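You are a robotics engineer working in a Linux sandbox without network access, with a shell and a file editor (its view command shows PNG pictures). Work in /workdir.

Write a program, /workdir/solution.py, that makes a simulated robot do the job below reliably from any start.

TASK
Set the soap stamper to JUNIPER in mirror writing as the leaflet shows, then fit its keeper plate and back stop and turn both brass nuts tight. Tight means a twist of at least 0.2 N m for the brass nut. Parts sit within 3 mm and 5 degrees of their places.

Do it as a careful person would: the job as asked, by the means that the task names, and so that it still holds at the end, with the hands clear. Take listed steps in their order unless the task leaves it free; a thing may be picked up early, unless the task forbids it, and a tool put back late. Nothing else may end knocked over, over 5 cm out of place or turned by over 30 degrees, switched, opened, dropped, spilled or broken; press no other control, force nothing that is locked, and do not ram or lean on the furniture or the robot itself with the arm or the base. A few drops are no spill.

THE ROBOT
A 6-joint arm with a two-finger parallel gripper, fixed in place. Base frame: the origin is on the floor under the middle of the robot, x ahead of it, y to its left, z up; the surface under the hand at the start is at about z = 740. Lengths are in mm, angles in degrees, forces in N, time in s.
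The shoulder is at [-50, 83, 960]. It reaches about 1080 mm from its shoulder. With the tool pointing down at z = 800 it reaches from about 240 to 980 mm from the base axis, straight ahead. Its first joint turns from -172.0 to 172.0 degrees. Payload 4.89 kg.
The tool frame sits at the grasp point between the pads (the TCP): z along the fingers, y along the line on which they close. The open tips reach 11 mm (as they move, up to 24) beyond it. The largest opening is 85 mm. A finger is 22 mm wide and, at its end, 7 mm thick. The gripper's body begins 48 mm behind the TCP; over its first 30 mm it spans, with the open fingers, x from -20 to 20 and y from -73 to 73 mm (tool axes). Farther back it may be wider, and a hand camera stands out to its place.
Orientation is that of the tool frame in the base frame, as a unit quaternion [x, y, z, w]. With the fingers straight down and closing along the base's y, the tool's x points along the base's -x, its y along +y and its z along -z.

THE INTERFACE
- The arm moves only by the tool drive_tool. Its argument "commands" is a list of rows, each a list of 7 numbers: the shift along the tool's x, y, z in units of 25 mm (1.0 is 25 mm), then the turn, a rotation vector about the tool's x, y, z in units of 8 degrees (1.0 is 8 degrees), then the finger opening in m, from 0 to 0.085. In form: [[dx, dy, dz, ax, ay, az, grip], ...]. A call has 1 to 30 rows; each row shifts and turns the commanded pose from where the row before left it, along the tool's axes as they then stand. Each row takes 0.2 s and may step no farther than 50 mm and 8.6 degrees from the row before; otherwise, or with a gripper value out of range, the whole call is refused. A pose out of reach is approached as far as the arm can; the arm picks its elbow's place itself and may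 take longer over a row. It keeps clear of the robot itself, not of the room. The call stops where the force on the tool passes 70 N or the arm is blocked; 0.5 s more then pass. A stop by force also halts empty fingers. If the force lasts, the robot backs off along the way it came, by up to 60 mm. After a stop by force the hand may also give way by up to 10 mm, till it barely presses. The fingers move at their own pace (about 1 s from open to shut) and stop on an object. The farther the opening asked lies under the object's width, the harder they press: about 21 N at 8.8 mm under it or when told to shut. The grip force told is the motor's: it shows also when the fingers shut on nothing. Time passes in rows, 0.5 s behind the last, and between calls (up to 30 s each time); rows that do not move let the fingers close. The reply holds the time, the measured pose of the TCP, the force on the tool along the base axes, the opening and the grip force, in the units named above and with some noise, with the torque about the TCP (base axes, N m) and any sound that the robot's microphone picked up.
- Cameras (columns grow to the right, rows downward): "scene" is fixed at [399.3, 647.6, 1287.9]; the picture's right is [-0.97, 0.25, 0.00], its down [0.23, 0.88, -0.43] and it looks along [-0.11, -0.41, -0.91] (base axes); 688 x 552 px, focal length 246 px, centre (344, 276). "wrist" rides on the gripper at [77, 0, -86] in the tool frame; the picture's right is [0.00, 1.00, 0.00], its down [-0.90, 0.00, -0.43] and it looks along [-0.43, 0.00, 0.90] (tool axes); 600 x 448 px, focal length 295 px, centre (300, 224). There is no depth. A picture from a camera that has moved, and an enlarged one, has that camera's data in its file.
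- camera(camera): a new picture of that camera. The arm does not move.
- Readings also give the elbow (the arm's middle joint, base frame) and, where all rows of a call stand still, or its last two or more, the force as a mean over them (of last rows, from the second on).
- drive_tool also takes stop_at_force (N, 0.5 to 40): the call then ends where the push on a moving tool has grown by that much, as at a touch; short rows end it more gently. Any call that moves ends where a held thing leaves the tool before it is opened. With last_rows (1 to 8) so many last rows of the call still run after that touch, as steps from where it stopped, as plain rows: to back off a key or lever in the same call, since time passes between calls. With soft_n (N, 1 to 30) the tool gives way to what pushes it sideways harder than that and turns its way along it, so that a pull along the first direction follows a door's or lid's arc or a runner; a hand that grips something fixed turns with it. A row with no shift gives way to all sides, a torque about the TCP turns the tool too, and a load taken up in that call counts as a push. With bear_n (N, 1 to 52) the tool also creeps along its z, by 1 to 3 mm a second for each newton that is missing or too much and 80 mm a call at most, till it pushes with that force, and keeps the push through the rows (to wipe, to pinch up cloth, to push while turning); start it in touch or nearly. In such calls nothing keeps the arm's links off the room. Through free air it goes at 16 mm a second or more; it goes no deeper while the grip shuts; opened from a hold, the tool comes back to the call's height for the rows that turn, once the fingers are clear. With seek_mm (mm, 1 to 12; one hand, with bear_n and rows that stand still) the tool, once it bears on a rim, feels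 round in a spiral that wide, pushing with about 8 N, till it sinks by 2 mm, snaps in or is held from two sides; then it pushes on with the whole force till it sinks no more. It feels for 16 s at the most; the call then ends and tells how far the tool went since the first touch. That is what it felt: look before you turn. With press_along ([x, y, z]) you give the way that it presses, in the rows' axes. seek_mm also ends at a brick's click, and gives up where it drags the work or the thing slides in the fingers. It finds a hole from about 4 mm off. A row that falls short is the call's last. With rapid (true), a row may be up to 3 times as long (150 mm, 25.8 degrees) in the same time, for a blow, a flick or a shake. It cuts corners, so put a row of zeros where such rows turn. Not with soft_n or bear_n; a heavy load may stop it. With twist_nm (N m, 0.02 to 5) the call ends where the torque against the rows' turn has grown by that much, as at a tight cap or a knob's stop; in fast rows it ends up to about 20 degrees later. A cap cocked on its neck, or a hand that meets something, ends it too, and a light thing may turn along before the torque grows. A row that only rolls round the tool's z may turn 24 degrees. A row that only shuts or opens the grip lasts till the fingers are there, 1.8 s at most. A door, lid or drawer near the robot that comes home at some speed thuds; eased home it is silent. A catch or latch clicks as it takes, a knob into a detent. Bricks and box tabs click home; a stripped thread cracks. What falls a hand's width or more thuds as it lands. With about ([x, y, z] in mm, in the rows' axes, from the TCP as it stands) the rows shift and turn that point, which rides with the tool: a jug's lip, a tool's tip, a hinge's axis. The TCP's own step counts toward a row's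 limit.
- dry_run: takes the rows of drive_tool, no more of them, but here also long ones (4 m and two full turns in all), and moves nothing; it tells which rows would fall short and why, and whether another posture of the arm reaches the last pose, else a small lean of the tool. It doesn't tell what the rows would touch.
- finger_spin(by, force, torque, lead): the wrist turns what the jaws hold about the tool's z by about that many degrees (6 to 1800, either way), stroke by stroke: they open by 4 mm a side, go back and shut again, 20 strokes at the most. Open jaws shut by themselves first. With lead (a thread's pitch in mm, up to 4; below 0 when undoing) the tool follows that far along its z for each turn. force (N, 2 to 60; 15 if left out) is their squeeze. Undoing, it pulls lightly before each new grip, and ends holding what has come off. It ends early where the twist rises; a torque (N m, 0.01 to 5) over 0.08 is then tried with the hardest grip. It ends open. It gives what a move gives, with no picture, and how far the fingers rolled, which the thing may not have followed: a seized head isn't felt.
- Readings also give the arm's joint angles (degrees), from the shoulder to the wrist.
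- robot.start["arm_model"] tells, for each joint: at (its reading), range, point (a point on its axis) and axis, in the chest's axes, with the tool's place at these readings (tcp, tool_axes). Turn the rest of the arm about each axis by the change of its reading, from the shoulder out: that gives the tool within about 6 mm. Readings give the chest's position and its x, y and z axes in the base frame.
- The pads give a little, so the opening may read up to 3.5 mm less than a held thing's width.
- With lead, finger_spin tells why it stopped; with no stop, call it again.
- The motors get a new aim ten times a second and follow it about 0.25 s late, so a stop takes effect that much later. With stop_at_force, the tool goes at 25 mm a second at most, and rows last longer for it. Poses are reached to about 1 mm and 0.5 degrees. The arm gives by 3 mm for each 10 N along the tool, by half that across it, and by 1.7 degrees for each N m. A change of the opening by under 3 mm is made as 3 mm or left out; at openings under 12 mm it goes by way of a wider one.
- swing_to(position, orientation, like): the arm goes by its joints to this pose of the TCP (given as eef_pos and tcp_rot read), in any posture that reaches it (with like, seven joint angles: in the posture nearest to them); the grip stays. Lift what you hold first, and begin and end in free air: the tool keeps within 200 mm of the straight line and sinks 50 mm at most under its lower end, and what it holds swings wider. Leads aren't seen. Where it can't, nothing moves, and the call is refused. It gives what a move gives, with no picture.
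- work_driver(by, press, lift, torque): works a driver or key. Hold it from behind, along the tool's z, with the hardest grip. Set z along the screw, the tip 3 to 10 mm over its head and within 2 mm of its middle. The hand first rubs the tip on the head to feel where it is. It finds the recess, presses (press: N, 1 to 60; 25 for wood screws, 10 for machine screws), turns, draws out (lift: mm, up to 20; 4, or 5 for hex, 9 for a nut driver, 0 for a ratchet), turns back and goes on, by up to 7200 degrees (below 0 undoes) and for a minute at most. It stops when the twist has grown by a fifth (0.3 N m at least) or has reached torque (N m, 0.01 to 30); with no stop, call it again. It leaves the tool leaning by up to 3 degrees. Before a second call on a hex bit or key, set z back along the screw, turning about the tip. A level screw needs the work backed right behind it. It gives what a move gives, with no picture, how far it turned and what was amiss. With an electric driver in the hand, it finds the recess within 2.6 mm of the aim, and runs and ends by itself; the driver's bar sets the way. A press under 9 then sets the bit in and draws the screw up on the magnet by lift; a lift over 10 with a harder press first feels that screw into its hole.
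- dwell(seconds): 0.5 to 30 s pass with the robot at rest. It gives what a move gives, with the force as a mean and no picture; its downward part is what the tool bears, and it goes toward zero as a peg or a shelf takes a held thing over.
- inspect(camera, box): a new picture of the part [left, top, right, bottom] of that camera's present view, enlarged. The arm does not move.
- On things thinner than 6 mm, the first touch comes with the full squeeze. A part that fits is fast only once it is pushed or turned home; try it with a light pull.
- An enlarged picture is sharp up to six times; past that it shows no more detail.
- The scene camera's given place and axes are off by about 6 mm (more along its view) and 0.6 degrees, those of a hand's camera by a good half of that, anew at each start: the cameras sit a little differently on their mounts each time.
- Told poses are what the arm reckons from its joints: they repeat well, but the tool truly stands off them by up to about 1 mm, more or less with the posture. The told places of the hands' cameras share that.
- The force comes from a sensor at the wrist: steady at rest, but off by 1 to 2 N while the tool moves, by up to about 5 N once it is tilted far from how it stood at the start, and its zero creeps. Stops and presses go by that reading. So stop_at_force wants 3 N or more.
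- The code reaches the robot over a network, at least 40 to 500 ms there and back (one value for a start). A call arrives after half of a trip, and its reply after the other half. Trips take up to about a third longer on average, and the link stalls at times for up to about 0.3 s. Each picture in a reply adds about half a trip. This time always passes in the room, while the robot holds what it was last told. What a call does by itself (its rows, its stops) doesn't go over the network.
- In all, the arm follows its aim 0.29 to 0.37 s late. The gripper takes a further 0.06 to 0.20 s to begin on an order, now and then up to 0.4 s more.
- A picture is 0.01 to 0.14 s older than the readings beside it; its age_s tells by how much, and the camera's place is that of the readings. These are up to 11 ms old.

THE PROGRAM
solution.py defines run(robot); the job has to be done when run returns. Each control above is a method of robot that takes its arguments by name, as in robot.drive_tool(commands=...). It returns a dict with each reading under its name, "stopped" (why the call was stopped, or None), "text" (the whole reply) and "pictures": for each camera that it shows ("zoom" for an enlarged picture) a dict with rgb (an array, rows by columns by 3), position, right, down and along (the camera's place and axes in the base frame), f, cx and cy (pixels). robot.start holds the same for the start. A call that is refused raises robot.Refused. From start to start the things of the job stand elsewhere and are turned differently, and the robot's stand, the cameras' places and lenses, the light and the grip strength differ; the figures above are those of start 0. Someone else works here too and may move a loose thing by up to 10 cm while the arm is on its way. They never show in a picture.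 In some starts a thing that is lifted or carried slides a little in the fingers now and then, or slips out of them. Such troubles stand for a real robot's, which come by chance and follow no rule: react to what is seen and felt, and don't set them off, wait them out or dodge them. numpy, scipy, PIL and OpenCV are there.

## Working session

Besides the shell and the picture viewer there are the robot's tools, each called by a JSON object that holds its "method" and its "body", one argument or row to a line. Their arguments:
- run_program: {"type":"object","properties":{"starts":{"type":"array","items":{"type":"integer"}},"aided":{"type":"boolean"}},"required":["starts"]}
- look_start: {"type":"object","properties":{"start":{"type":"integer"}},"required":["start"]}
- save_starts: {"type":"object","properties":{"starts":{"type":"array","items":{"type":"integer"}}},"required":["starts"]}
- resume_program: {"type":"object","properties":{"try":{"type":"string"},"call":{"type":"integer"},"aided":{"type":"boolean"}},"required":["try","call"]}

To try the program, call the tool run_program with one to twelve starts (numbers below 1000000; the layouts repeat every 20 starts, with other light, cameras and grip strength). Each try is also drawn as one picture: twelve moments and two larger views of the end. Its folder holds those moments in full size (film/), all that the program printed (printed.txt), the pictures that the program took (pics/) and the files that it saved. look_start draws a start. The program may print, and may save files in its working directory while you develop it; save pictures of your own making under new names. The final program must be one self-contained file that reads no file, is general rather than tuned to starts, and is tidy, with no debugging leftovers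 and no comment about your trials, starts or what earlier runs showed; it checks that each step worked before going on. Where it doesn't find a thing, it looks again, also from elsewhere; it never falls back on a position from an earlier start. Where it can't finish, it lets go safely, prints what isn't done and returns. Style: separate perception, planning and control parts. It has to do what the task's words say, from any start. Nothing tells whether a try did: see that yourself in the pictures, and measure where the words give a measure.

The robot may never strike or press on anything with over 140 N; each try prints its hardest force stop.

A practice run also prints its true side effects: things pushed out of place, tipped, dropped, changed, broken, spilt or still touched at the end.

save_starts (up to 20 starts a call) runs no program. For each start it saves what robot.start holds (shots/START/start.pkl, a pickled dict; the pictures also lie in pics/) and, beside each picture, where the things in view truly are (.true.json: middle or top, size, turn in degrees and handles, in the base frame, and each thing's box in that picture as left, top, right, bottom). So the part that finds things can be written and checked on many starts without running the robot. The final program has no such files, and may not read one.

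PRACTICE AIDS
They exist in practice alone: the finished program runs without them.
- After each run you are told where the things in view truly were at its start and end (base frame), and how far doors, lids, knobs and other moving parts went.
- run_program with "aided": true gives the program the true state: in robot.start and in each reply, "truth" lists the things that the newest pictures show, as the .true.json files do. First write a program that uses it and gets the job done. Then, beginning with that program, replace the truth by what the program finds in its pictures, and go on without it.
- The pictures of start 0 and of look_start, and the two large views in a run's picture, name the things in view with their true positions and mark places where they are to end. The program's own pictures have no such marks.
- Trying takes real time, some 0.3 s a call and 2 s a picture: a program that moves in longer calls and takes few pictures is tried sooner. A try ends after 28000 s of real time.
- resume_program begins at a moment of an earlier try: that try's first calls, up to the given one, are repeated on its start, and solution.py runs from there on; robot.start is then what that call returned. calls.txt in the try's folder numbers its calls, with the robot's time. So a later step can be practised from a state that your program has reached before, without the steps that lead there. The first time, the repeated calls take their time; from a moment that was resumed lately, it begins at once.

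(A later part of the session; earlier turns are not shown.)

```bash
cd /workdir && wc -l src/*.py && cat build.sh && cat dev/pegs.py && cat dev/debug.py
```

```text
    87 src/00_head.py
   293 src/10_shapes.py
   302 src/20_vision.py
   383 src/30_scene.py
   398 src/40_planning.py
   128 src/50_control.py
   333 src/60_scout.py
   362 src/70_job.py
  2286 total
#!/bin/bash
cd /workdir
if [ "$1" = final ]; then cat src/*.py > solution.py; else cat src/*.py dev/debug.py > solution.py; fi
python3 -m py_compile solution.py && wc -l solution.py
import sys,os,glob,pickle,re
runs=[p.split('/')[-2] for a in sys.argv[1:] for p in sorted(glob.glob(f'/workdir/runs/{a}*/cases.pkl'))]
out=[]
for RUN in runs:
    exec(open('/workdir/dev/replay.py').read())
    K={k.name:k for k in (BLOCK,NUT,STOP,PLATE,BED,TYPE_BOARD,FITTINGS_BOARD,LEAFLET)}
    for c in pickle.load(open(f'runs/{RUN}/cases.pkl','rb')):
        o=c['result']
        if not o or o[0]!='back stop' or not c['truth']: continue
        tr=[x for x in c['truth'] if 'back stop' in x['name']]
        if not tr: continue
        Ts=[o[1],o[1]@turn(X,180,BODY_MIDDLES[STOP])]
        d=[np.linalg.norm(apply(T,STOP.middle)-tr[0]['centre']) for T in Ts]
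        if min(d)>3.5: continue
        m=Mount(c['told']); m.error=c['error']
        screens=[(K[n],T) for n,T,l in c['things'] if n!='leaflet']
        res=[]
        for k,g in zip(c['calls'],c['gaps']):
            v=View(pic(k),m,[(hand_shape(g),np.eye(4))]); r=[]
            T0=fit(STOP,o[1],[v],(2,1,0.7),(1,1,1,1,1,1),screens=screens).pose
            Ts=[T0,T0@turn(X,180,BODY_MIDDLES[STOP])]
            for T in (Ts if d[0]<d[1] else Ts[::-1]):
                idx,_,px,nm=visible_edges(STOP,T,v,screens); p=STOP.outline_only[idx]
                r+= [int(p.sum()), round(float(edge_hits(v,px[p],nm[p],T[:3,3]).sum()),1) if p.sum()>1 else 0]
            res.append(r)
            for p in REPLIES[k]['pictures'].values(): p.pop('rgb',None)
        out.append((RUN[4:],c['calls'],tr[0]['tilt'],d[0]<d[1],round(o[3],2),res))
pickle.dump(out,open('/tmp/pegs.pkl','wb'))
for o in out:
    if len(o[1])>1 and (o[2]>5 or any(r[0] or r[3]>3 for r in o[5])) or not o[3]: _print(*o)


# ---- development aids (not part of the final program) ----
import time, traceback, pickle
np.set_printoptions(precision=2, suppress=True, linewidth=200)
TRUTH = {}
class Proxy:
    def __init__(self, robot):
        self._r, self.start, self.Refused, self.n = robot, robot.start, robot.Refused, 0
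        self.log = []
        self.take(robot.start)
    def take(self, rep):
        self.log.append({k: ({n: {a: b for a, b in p.items() if a != 'rgb'} for n, p in v.items()} if k == 'pictures' else v) for k, v in rep.items()})
        for t in rep.get('truth') or []:
            key = t['name']
            if 'nut' in key:
                key = min((k for k in TRUTH if 'nut' in k and np.linalg.norm(np.subtract(TRUTH[k]['centre'], t['centre'])) < 20), default=None) or key + str(len(TRUTH))
            TRUTH[key] = t
    def __getattr__(self, name):
        def call(**kw):
            rep = getattr(self._r, name)(**kw); self.n += 1; self.take(rep)
            if name == 'drive_tool' and (rep['stopped'] or set(kw) - {'commands'}) or name in ('finger_spin',):
                opts = {k: v for k, v in kw.items() if k not in ('commands', 'press_along')}
                say(f"    {name} {opts} stop={(rep['stopped'] or '')[11:45]} F={rep['force']} Tz={rep['wrist_torque'][2]} p={rep['eef_pos']} gap={rep['finger_gap']}")
                if name == 'finger_spin' or 'seek_mm' in kw or 'twist_nm' in kw: say('      ' + ' | '.join(l for l in rep['text'].split('\n') if not any(l.startswith(k) for k in ('t:', 'mean force', 'eef_pos', 'tcp_rot', 'force', 'wrist_t', 'finger_gap', 'gripper_f', 'joint', 'elbow', 'chest')))[:400])
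            return rep
        return call
PROXY = None
LOG = open('log.txt', 'w')
def say(*a): print(f'[{PROXY.n}]', *a, file=LOG, flush=True)
import builtins; _print = builtins.print
def print(*a, **k):
    _print(*a, **k)
    if 'file' not in k: _print('>>>', f'[{PROXY.n}]', *a, file=LOG, flush=True)
def versus(thing):
    if not TRUTH or thing is None: return ''
    t = min((t for t in TRUTH.values() if 'yaw' in t), key=lambda t: np.linalg.norm(np.subtract(t['centre'], thing.middle)))
    return f"~{t['name'][:9]} d={thing.middle - t['centre']} tilt {t['tilt']} dyaw {(heading(thing.pose[:3, 0]) - t['yaw'] + 180) % 360 - 180:.1f}"
def describe(thing):
    return None if thing is None else f"{thing.name} {thing.middle.round(1)} tilt {thing.tilt:.0f} s{thing.score:.2f} {versus(thing)}"
def wrap(cls, name, after=None, before=None):
    f = getattr(cls, name)
    def g(self, *a, **k):
        if before: before(self, *a, **k)
        r = f(self, *a, **k)
        if after: after(self, r, *a, **k)
        return r
    setattr(cls, name, g)
def in_bed(world, T):
    L = inverse(world.one(BED).pose) @ T
    return f"{L[:3, 3]} r{np.degrees(rotvec_of(L)).round(1)}"
wrap(Scout, 'calibrate', lambda s, r: say('mount', s.eyes.mount.error[:3, 3], np.degrees(rotvec_of(s.eyes.mount.error)), 'bed', s.world.one(BED).pose[:3, 3], versus(s.world.one(BED))))
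wrap(Scout, 'survey', lambda s, r: [say('  ', describe(t), 'sure' * bool(t.sure)) for t in s.world.things if t.kind not in SMALL] and say('dismissed', len(s.dismissed)))
wrap(Scout, 'examine', lambda s, r, p, *a, **k: say('examine', p.round(0), '->', describe(r)))
wrap(Scout, 'glance', lambda s, r, p, *a, **k: r and say('  glance', describe(r), 'sure' * r.sure))
wrap(Scout, 'look_over', before=lambda s, p, *a, **k: say('look_over', p.round(0), a))
wrap(Scout, 'track', lambda s, r, t: say('  track', describe(t), in_bed(s.world, t.pose) if t.seat else ''))
wrap(Scout, 'track_nut', lambda s, r, t: say(f'  nut height {r:.1f}', describe(t)))
wrap(Scout, 'unconfirmed', lambda s, r, row: say('  row doubtful', [b.letter for b in r], np.array([s.world.on_bed(b)[0, 3] for b in row])))
wrap(Scout, 'read', lambda s, r, t: say('  read', describe(t)))
wrap(Scout, 'lose', lambda s, r, t: say('  lose', describe(t)))
wrap(Scout, 'track_bed', lambda s, r, v: say('  bed', r, s.world.one(BED).pose[:3, 3], f"{heading(s.world.one(BED).pose[:3, 0]):.2f} s{s.world.one(BED).score:.2f}"))
def _tl(s, *a, **k): s._h = s.arm.hold
def _tl2(s, r, *a, **k):
    D = s.arm.hold @ inverse(s._h)
    say('  load', apply(s.arm.hold, s.arm.load.kind.middle) - apply(s._h, s.arm.load.kind.middle), np.degrees(rotvec_of(D)).round(1), f's{s.arm.load.score:.2f}', versus(s.arm.load)[10:])
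wrap(Scout, 'track_load', _tl2, _tl)
wrap(Hand, 'take', None, lambda s, t, T, g, **k: say('TAKE', describe(t), f"lean {angle_between((T @ g.tool)[:3, 2], -Z):.0f} w{g.width} o{g.opening} cpu {time.process_time():.0f}"))
wrap(Hand, 'set_down', before=lambda s, T: say('SET', T[:3, 3].round(0), f"lean {angle_between((T @ inverse(s.arm.hold))[:3, 2], -Z):.0f}"))
wrap(Hand, 'push', before=lambda s, t, a, b: say('PUSH', describe(t), a[:3, 3], b[:3, 3]))
INJECT = {'keeper plate': [1.0], 'back stop': [0.8], 'nut': [0.4, 0.4], 'block': [0.08] * 10}
_move = Arm.move
def _dropping(s, path, step=35.0):
    if s.load and len(path) > 3 and INJECT.get(s.load.kind.name) and RNG.random() < INJECT[s.load.kind.name].pop(0):
        _move(s, path[:max(1, int(len(path) * min(1, RNG.uniform(0.3, 1.25))))], step)
        thing, s.load = s.load, None
        s.fingers(s.gap + 16); s.drive(s.still(3)); say('DROPPED', describe(thing))
        raise Slipped(thing)
    _move(s, path, step)
Arm.move = _dropping
def _feel(s, r, *a, **k):
    if s.load and JOB.world.bed and np.linalg.norm(s.load.middle - JOB.world.bed.middle) < 130: say('    at', in_bed(JOB.world, s.load.pose))
wrap(Arm, 'feel', _feel); wrap(Arm, 'seek', _feel)
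CASES = []
_recognise = recognise
def recognise(world, near, views, kinds, anyhow=False):
    t = _recognise(world, near, views, kinds, anyhow)
    CASES.append(dict(things=[(x.kind.name, x.pose.copy(), x.letter) for x in world.things], table=world.table, near=np.array(near),
                      calls=[v.call for v in views], gaps=[v.gap for v in views], told=views[0].mount.told, error=views[0].mount.error.copy(),
                      kinds=[k.name for k in kinds], anyhow=anyhow, result=t and (t.kind.name, t.pose.copy(), t.letter, t.score), truth=list(TRUTH.values())))
    return t
def _viewed(s, r, *a): r.call, r.gap = PROXY.n, s.arm.gap
wrap(Eyes, 'view', _viewed)
def run(robot):
    global PROXY, JOB, RNG
    RNG = np.random.default_rng(int(np.sum(robot.start['pictures']['wrist']['rgb'], dtype=np.int64)))
    PROXY = Proxy(robot); JOB = Job(PROXY)
    try:
        JOB.run()
    except BaseException:
        print(''.join(traceback.format_exc().splitlines(True)[-5:])); say(traceback.format_exc())
    pickle.dump(PROXY.log, open('replies.pkl', 'wb'))
    pickle.dump(CASES, open('cases.pkl', 'wb'))
    say('end; cpu', round(time.process_time()))
```

```bash
cd /workdir && cat src/00_head.py src/10_shapes.py
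```

```text
"""Set the soap stamper to JUNIPER, then fit its keeper plate, nuts and back stop.

The program has five parts: geometry, part models, perception, planning and
control, followed by the job itself. Lengths are in mm and angles in degrees;
a pose is a 4 x 4 matrix in the robot's base frame unless its name says otherwise.
"""
import collections
import functools
import itertools
import math

import cv2
import numpy as np
from scipy import ndimage
from scipy.spatial.transform import Rotation


# =============================================================================
# Geometry
# =============================================================================

X, Y, Z = np.eye(3)


def unit(v):
    v = np.asarray(v, float)
    return v / (np.linalg.norm(v, axis=-1, keepdims=True) + 1e-12)


def pose(position=(0, 0, 0), axes=None):
    T = np.eye(4)
    T[:3, 3] = position
    if axes is not None:
        T[:3, :3] = axes
    return T


def shift(x=0.0, y=0.0, z=0.0):
    return pose((x, y, z))


def rotation(rotvec):
    """Rotation matrix of a rotation vector given in radians."""
    return cv2.Rodrigues(np.asarray(rotvec, float))[0]


def rotvec_of(R):
    return Rotation.from_matrix(R[:3, :3]).as_rotvec()


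def turn(axis, degrees, about=(0, 0, 0)):
    R = rotation(unit(axis) * math.radians(degrees))
    return pose(np.asarray(about, float) - R @ about, R)


def inverse(T):
    return pose(-T[:3, :3].T @ T[:3, 3], T[:3, :3].T)


def apply(T, points):
    return np.asarray(points, float) @ T[:3, :3].T + T[:3, 3]


def lifted(T, height):
    return shift(z=height) @ T


def angle_between(a, b):
    return math.degrees(math.acos(np.clip(unit(a) @ unit(b), -1, 1)))


def gap_between(A, B):
    """Distance and angle between two poses."""
    cos = (np.trace(A[:3, :3].T @ B[:3, :3]) - 1) / 2
    return np.linalg.norm(A[:3, 3] - B[:3, 3]), math.degrees(math.acos(np.clip(cos, -1, 1)))


def heading(v):
    return math.degrees(math.atan2(v[1], v[0]))


def swing(a, b, about=(0, 0, 0)):
    """The smallest turn that takes direction a to direction b."""
    axis = np.cross(a, b)
    return turn(axis if np.linalg.norm(axis) > 1e-9 else X, angle_between(a, b), about)


# =============================================================================
# Part models
# =============================================================================

def rectangle(x0, x1, y0, y1):
    return np.array([(x0, y0), (x1, y0), (x1, y1), (x0, y1)], float)


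def circle(x, y, radius, sides=16):
    a = np.arange(sides) * 2 * math.pi / sides
    return np.c_[x + radius * np.cos(a), y + radius * np.sin(a)]


class Shape:
    """A rigid thing: the edges that show in pictures and the convex solids that it fills."""

    def __init__(self, name, spacing):
        self.name, self.spacing = name, spacing
        self.points, self.tangents, self.normal_a, self.normal_b = (np.zeros((0, 3)) for _ in range(4))
        self.outline_only = np.zeros(0, bool)
        self.solids = []        # (plane normals, plane offsets, corners)
        self.opaque = []        # those of the solids that hide what is behind them
        self.corners = np.zeros((0, 3))

    def edge(self, p, q, normal_a, normal_b, outline_only=False):
        p, q = np.asarray(p, float), np.asarray(q, float)
        count = max(1, int(np.linalg.norm(q - p) / self.spacing + 0.37))
        along = (np.arange(count)[:, None] + 0.75) / (count + 0.5)
        self.points = np.vstack([self.points, p + along * (q - p)])
        self.tangents = np.vstack([self.tangents, np.tile(unit(q - p), (count, 1))])
        self.normal_a = np.vstack([self.normal_a, np.tile(normal_a, (count, 1))])
        self.normal_b = np.vstack([self.normal_b, np.tile(normal_b, (count, 1))])
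        self.outline_only = np.r_[self.outline_only, np.full(count, outline_only)]

    def marking(self, outline, z, up=Z):
        """A flat outline, such as a label or the rim of a hole."""
        for p, q in zip(outline, np.roll(outline, -1, 0)):
            self.edge((*p, z), (*q, z), up, up)

    def extrusion(self, outline, z0, z1, frame=np.eye(3), round_side=False, ends=(True, True)):
        """The edges of a counter-clockwise outline (clockwise for an opening) drawn out along the frame's z."""
        following = np.roll(outline, -1, 0)
        sides = unit(np.c_[(following - outline)[:, ::-1] * (1, -1), np.zeros(len(outline))]) @ frame.T
        for i, (p, q) in enumerate(zip(outline, following)):
            for z, way, wanted in zip((z0, z1), (-1, 1), ends):
                if wanted:
                    self.edge(frame @ (*p, z), frame @ (*q, z), sides[i], way * frame[:, 2])
            self.edge(frame @ (*p, z0), frame @ (*p, z1), sides[i - 1], sides[i], round_side)

    def solid(self, outline, z0, z1, opaque=True):
        sides = unit((np.roll(outline, -1, 0) - outline)[:, ::-1] * (1, -1))
        normals = np.vstack([np.c_[sides, np.zeros(len(sides))], -Z, Z])
        offsets = np.r_[(sides * outline).sum(1), -z0, z1]
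        corners = np.array([(*p, z) for z in (z0, z1) for p in outline])
        self.solids.append((normals, offsets, corners))
        self.opaque += self.solids[-1:] if opaque else []
        self.corners = np.vstack([self.corners, corners])

    def prism(self, outline, z0, z1, **options):
        self.extrusion(outline, z0, z1, **options)
        self.solid(outline, z0, z1)

    def window(self, outer, inner, z0, z1):
        """A rectangular slab of half sizes `outer` with an opening of half sizes `inner`."""
        (a, b), (c, d) = outer, inner
        self.extrusion(rectangle(-a, a, -b, b), z0, z1)
        self.marking(rectangle(-c, c, -d, d), z1)
        for part in ((-a, -c, -b, b), (c, a, -b, b), (-c, c, d, b), (-c, c, -b, -d)):
            self.solid(rectangle(*part), z0, z1)

    @property
    def middle(self):
        return (self.corners.max(0) + self.corners.min(0)) / 2

    @property
    def radius(self):
        return np.linalg.norm(self.corners - self.middle, axis=1).max()

    def lowest(self, T):
        return apply(T, self.corners)[:, 2].min()

    def hides(self, eye, points, skin=0.15):
        """Which points lie behind or inside this shape, seen from `eye` (all in the shape's frame)."""
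        rays = points - eye
        hidden = np.zeros(rays.shape[:-1], bool)
        for normals, offsets, _ in self.opaque:
            rate = rays @ normals.T
            crossing = (offsets - skin - eye @ normals.T) / np.where(np.abs(rate) < 1e-9, 1e-9, rate)
            enter = np.where(rate < -1e-9, crossing, 0).max(-1)
            leave = np.where(rate >= -1e-9, crossing, 1).min(-1)
            hidden |= enter < np.minimum(leave, 1)
        return hidden

    def distance(self, points):
        """A lower bound of each point's distance from the shape; below zero inside it."""
        return np.min([(points @ normals.T - offsets).max(-1) for normals, offsets, _ in self.solids], axis=0)


# The bed's frame has x along the row of letters, y towards the back stop and z
# up from the table. Each part's frame has the same axes when the part is in
# place, and its origin in the middle of its underside.
WORD = "JUNIPER"
BED_TOP, FRAME_TOP, STUD_TOP = 14.0, 28.0, 45.0
POCKET_END, POCKET_SIDE = 50.1, 12.6
STUD_X = 80.0
PEG_X, PEG_LENGTH, STOP_Y = 32.0, 10.0, 37.0
BLOCK_WIDTH, BLOCK_DEPTH, NECK_DEPTH, SHOULDER_TOP, NECK_TOP, BLOCK_TOP = 14.0, 24.0, 18.0, 13.5, 25.0, 27.0
PLATE_WIDTH, PLATE_THICKNESS = 44.0, 6.0
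NUT_WIDTH, COLLAR_TOP, NUT_TOP, THREAD_PITCH = 25.4, 8.0, 19.0, 1.0
STOP_LENGTH, STOP_THICKNESS, STOP_TOP = 90.0, 14.0, 50.0
BOARD_TOP, RACK_TOP = 9.0, 21.0
LEAFLET_WIDTH, LEAFLET_LENGTH, LEAFLET_SLOPE = 420.0, 297.0, 63.0
BEVEL = 0.2     # rounded edges show this much inside the true ones

# The type face as strokes on a 4 x 6 grid, in ordinary writing.
BOWL = [(0, 0), (0, 6), (2.9, 6), (4, 5.2), (4, 3.4), (2.9, 2.6), (0, 2.6)]
STROKES = {
    "J": [[(3.6, 6), (3.6, 1.15), (2.6, 0), (1.1, 0), (0.15, 1.15), (0.15, 1.8)]],
    "U": [[(0, 6), (0, 1.1), (1.1, 0), (2.9, 0), (4, 1.1), (4, 6)]],
    "N": [[(0, 0), (0, 6), (4, 0), (4, 6)]],
    "I": [[(2, 0), (2, 6)], [(0.8, 0), (3.2, 0)], [(0.8, 6), (3.2, 6)]],
    "P": [BOWL],
    "E": [[(4, 6), (0, 6), (0, 0), (4, 0)], [(0, 3), (3, 3)]],
    "R": [BOWL, [(2, 2.6), (4, 0)]],
    "A": [[(0, 0), (2, 6), (4, 0)], [(0.7, 1.9), (3.3, 1.9)]],
    "L": [[(0, 6), (0, 0), (4, 0)]],
    "T": [[(0, 6), (4, 6)], [(2, 0), (2, 6)]],
}
SAME_UPSIDE_DOWN = "NI"


def glyph(letter, per_mm):
    """The mirrored letter as it shows on a block's 14 x 18 mm face; rows run along the block's y."""
    fine = 20
    canvas = np.zeros((18 * fine, 14 * fine), np.uint8)
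    for stroke in STROKES[letter]:
        places = (np.array(stroke) - (2, 3)) * (-2.125, 2.083) + (7, 9)
        cv2.polylines(canvas, [np.round(places * fine - 0.5).astype(np.int32)], False, 255, int(2.55 * fine))
    return cv2.resize(canvas, (14 * per_mm, 18 * per_mm), interpolation=cv2.INTER_AREA)


def block_shape(letter=None):
    shape = Shape("block", 1.3)
    w, b, n = BLOCK_WIDTH / 2, BLOCK_DEPTH / 2, NECK_DEPTH / 2
    half = np.array([(b, 2 * BEVEL), (b, SHOULDER_TOP), (n, SHOULDER_TOP), (n, NECK_TOP)]) - BEVEL
    shape.extrusion(np.vstack([half, half[::-1] * (-1, 1)]), BEVEL - w, w - BEVEL, frame=np.column_stack([Y, Z, X]))
    shape.solid(rectangle(BEVEL - w, w - BEVEL, BEVEL - b, b - BEVEL), 0, SHOULDER_TOP - BEVEL)
    shape.solid(rectangle(BEVEL - w, w - BEVEL, BEVEL - n, n - BEVEL), SHOULDER_TOP - 1, NECK_TOP - BEVEL)
    shape.solid(rectangle(-5.5, 5.5, -7.5, 7.5), NECK_TOP, BLOCK_TOP, opaque=False)
    if letter:
        for contour in cv2.findContours(glyph(letter, 20), cv2.RETR_LIST, cv2.CHAIN_APPROX_NONE)[0]:
            shape.marking((cv2.approxPolyDP(contour, 2.5, True)[:, 0] + 0.5) / 20 - (7, 9), BLOCK_TOP)
    return shape


def bed_shape():
    shape = Shape("bed", 3.0)
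    shape.extrusion(rectangle(-110, 110, -50, 50), 2, BED_TOP)      # it stands on rubber feet
    shape.solid(rectangle(-110, 110, -50, 50), 0, BED_TOP)
    shape.window((95 - BEVEL, 22 - BEVEL), (POCKET_END, POCKET_SIDE), BED_TOP, FRAME_TOP - BEVEL)
    shape.marking(rectangle(-60, 60, -43, -31), BED_TOP + 0.2)
    for side in (-1, 1):
        shape.prism(circle(side * STUD_X, 0, 3, 12), FRAME_TOP, STUD_TOP - 1, round_side=True, ends=(True, False))
        shape.marking(circle(side * PEG_X, STOP_Y, 3.55), BED_TOP)
    return shape


def plate_shape():
    shape = Shape("keeper plate", 2.5)
    shape.window((95 - BEVEL, PLATE_WIDTH / 2 - BEVEL), (50, 10), BEVEL, PLATE_THICKNESS - BEVEL)
    shape.extrusion(rectangle(-50, 50, -10, 10)[::-1], BEVEL, PLATE_THICKNESS - BEVEL, ends=(True, False))
    for side in (-1, 1):
        shape.marking(circle(side * STUD_X, 0, 3.85), PLATE_THICKNESS - BEVEL)
    return shape


def nut_shape():
    shape = Shape("nut", 2.0)
    shape.prism(circle(0, 0, NUT_WIDTH / 2, 32), COLLAR_TOP, NUT_TOP, round_side=True)
    shape.prism(circle(0, 0, 9.5, 24), 0, COLLAR_TOP, round_side=True, ends=(True, False))
    shape.marking(circle(0, 0, 3.1, 12), NUT_TOP)
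    shape.marking(circle(0, 0, 3.1, 12), 0, up=-Z)
    return shape


def stop_shape():
    shape = Shape("back stop", 2.5)
    a, b = STOP_LENGTH / 2 - BEVEL, STOP_THICKNESS / 2 - BEVEL
    shape.prism(rectangle(-a, a, -b, b), PEG_LENGTH + BEVEL, STOP_TOP - BEVEL)
    shape.spacing = 1.5
    for side in (-1, 1):
        shape.prism(circle(side * PEG_X, 0, 2.9, 12), 0, PEG_LENGTH, round_side=True, ends=(False, False))
    return shape


def board_shape(racks):
    shape = Shape("fittings board" if racks else "type board", 4.0)
    shape.prism(rectangle(-119.6, 119.6, -69.6, 69.6), 0, BOARD_TOP - BEVEL)
    if racks:
        for outline in ((-67, -57, -68, -12), (57, 67, -68, -12), (-50, 50, 30, 50)):
            shape.prism(rectangle(*outline), BOARD_TOP, RACK_TOP - BEVEL)
    return shape


def leaflet_shape():
    """In the frame of the sheet itself: y up its slope, z out of its face, with the stand behind."""
    shape = Shape("leaflet", 8.0)
    outline = rectangle(-LEAFLET_WIDTH / 2, LEAFLET_WIDTH / 2, 0, LEAFLET_LENGTH)
    shape.marking(outline, 0)
    shape.solid(outline, -12, 0)
    shape.solid(rectangle(-LEAFLET_WIDTH / 2, LEAFLET_WIDTH / 2, 0, 0.7 * LEAFLET_LENGTH), -150, 0, opaque=False)
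    return shape


BLOCK, BED, PLATE, NUT, STOP = block_shape(), bed_shape(), plate_shape(), nut_shape(), stop_shape()
LETTERED = {letter: block_shape(letter) for letter in STROKES}
TYPE_BOARD, FITTINGS_BOARD, LEAFLET = board_shape(False), board_shape(True), leaflet_shape()


def fingertip(opening):
    """How far the tips reach beyond the TCP; the fingers swing forward as they shut."""
    return math.sqrt(57.5 ** 2 - (opening / 2 - 5.6) ** 2) - 33.0


def hand_boxes(opening):
    """The gripper as boxes (x0, x1, y0, y1, z0, z1) in the tool frame: fingers first, then the rest."""
    g, tip = opening / 2, fingertip(opening)
    finger = [(-11, 11, g, g + 7.5, tip - 38, tip),
              (-7.5, 7.5, g + 7.5, g + 14, tip - 38, tip - 4),
              (-18, 18, g - 1, g + 22, tip - 43, tip - 38),
              (-20, 20, g - 1, g + 33, tip - 56, tip - 43),
              (-20, 20, g - 6, max(70, g + 33), -100, tip - 56)]
    fingers = [(x0, x1, *sorted((side * y0, side * y1)), z0, z1) for x0, x1, y0, y1, z0, z1 in finger for side in (-1, 1)]
    return fingers + [(-20, 20, -42, 42, -100, -48), (-55, -28, -15, 15, -125, -83),
                      (38, 70, -6, 6, -128, -102), (64, 101, -16, 16, -118, -82)]


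def hand_shape(opening):
    """The parts of the gripper that the wrist camera sees."""
    shape = Shape("hand", 0)
    for x0, x1, y0, y1, z0, z1 in hand_boxes(opening)[:11]:
        shape.solid(rectangle(x0, x1, y0, y1), z0, z1)
    return shape


class Seat:
    """A part's place: its pose in the bed's frame."""

    def __init__(self, name, kind, T, letter=None):
        self.name, self.kind, self.pose, self.letter = name, kind, T, letter

    def holds(self, T):
        """Whether a part at a pose in the bed's frame is in this place; a nut may be anywhere up its stud."""
        if self.kind is NUT:
            return np.linalg.norm((T - self.pose)[:2, 3]) < 2.6 and T[2, 3] < STUD_TOP + 1.5 and angle_between(T[:3, 2], Z) < 8
        return any(distance < 2.6 and angle < 4 for distance, angle in (gap_between(T @ turn(Z, a), self.pose) for a in (0, 180)))


# Seen from the front of the bed, the word runs from the right.
BLOCK_SEATS = [Seat(f"block {letter}", BLOCK, shift(POCKET_END - (slot + 0.5) * BLOCK_WIDTH, 0, BED_TOP), letter)
               for slot, letter in enumerate(WORD)]
PLATE_SEAT = Seat("keeper plate", PLATE, shift(z=FRAME_TOP))
NUT_SEATS = [Seat(f"{name} nut", NUT, shift(side * STUD_X, 0, FRAME_TOP + PLATE_THICKNESS))
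             for name, side in (("right", 1), ("left", -1))]
STOP_SEAT = Seat("back stop", STOP, shift(0, STOP_Y, BED_TOP - PEG_LENGTH))


class Thing:
    """Something on the table and what is known of it."""

    def __init__(self, shape, T, letter=None):
        self.kind, self.pose, self.letter = shape, T, letter
        self.seat = None            # its place on the bed, once it is there
        self.sure = False           # whether its pose is known well enough to grasp it
        self.score = 0.0            # of the fit that gave its pose

    @property
    def shape(self):
        return LETTERED.get(self.letter, self.kind)

    @property
    def name(self):
        return f"block {self.letter}" if self.letter else self.kind.name

    @property
    def middle(self):
        return apply(self.pose, self.kind.middle)

    @property
    def tilt(self):
        return angle_between(self.pose[:3, 2], Z)
```

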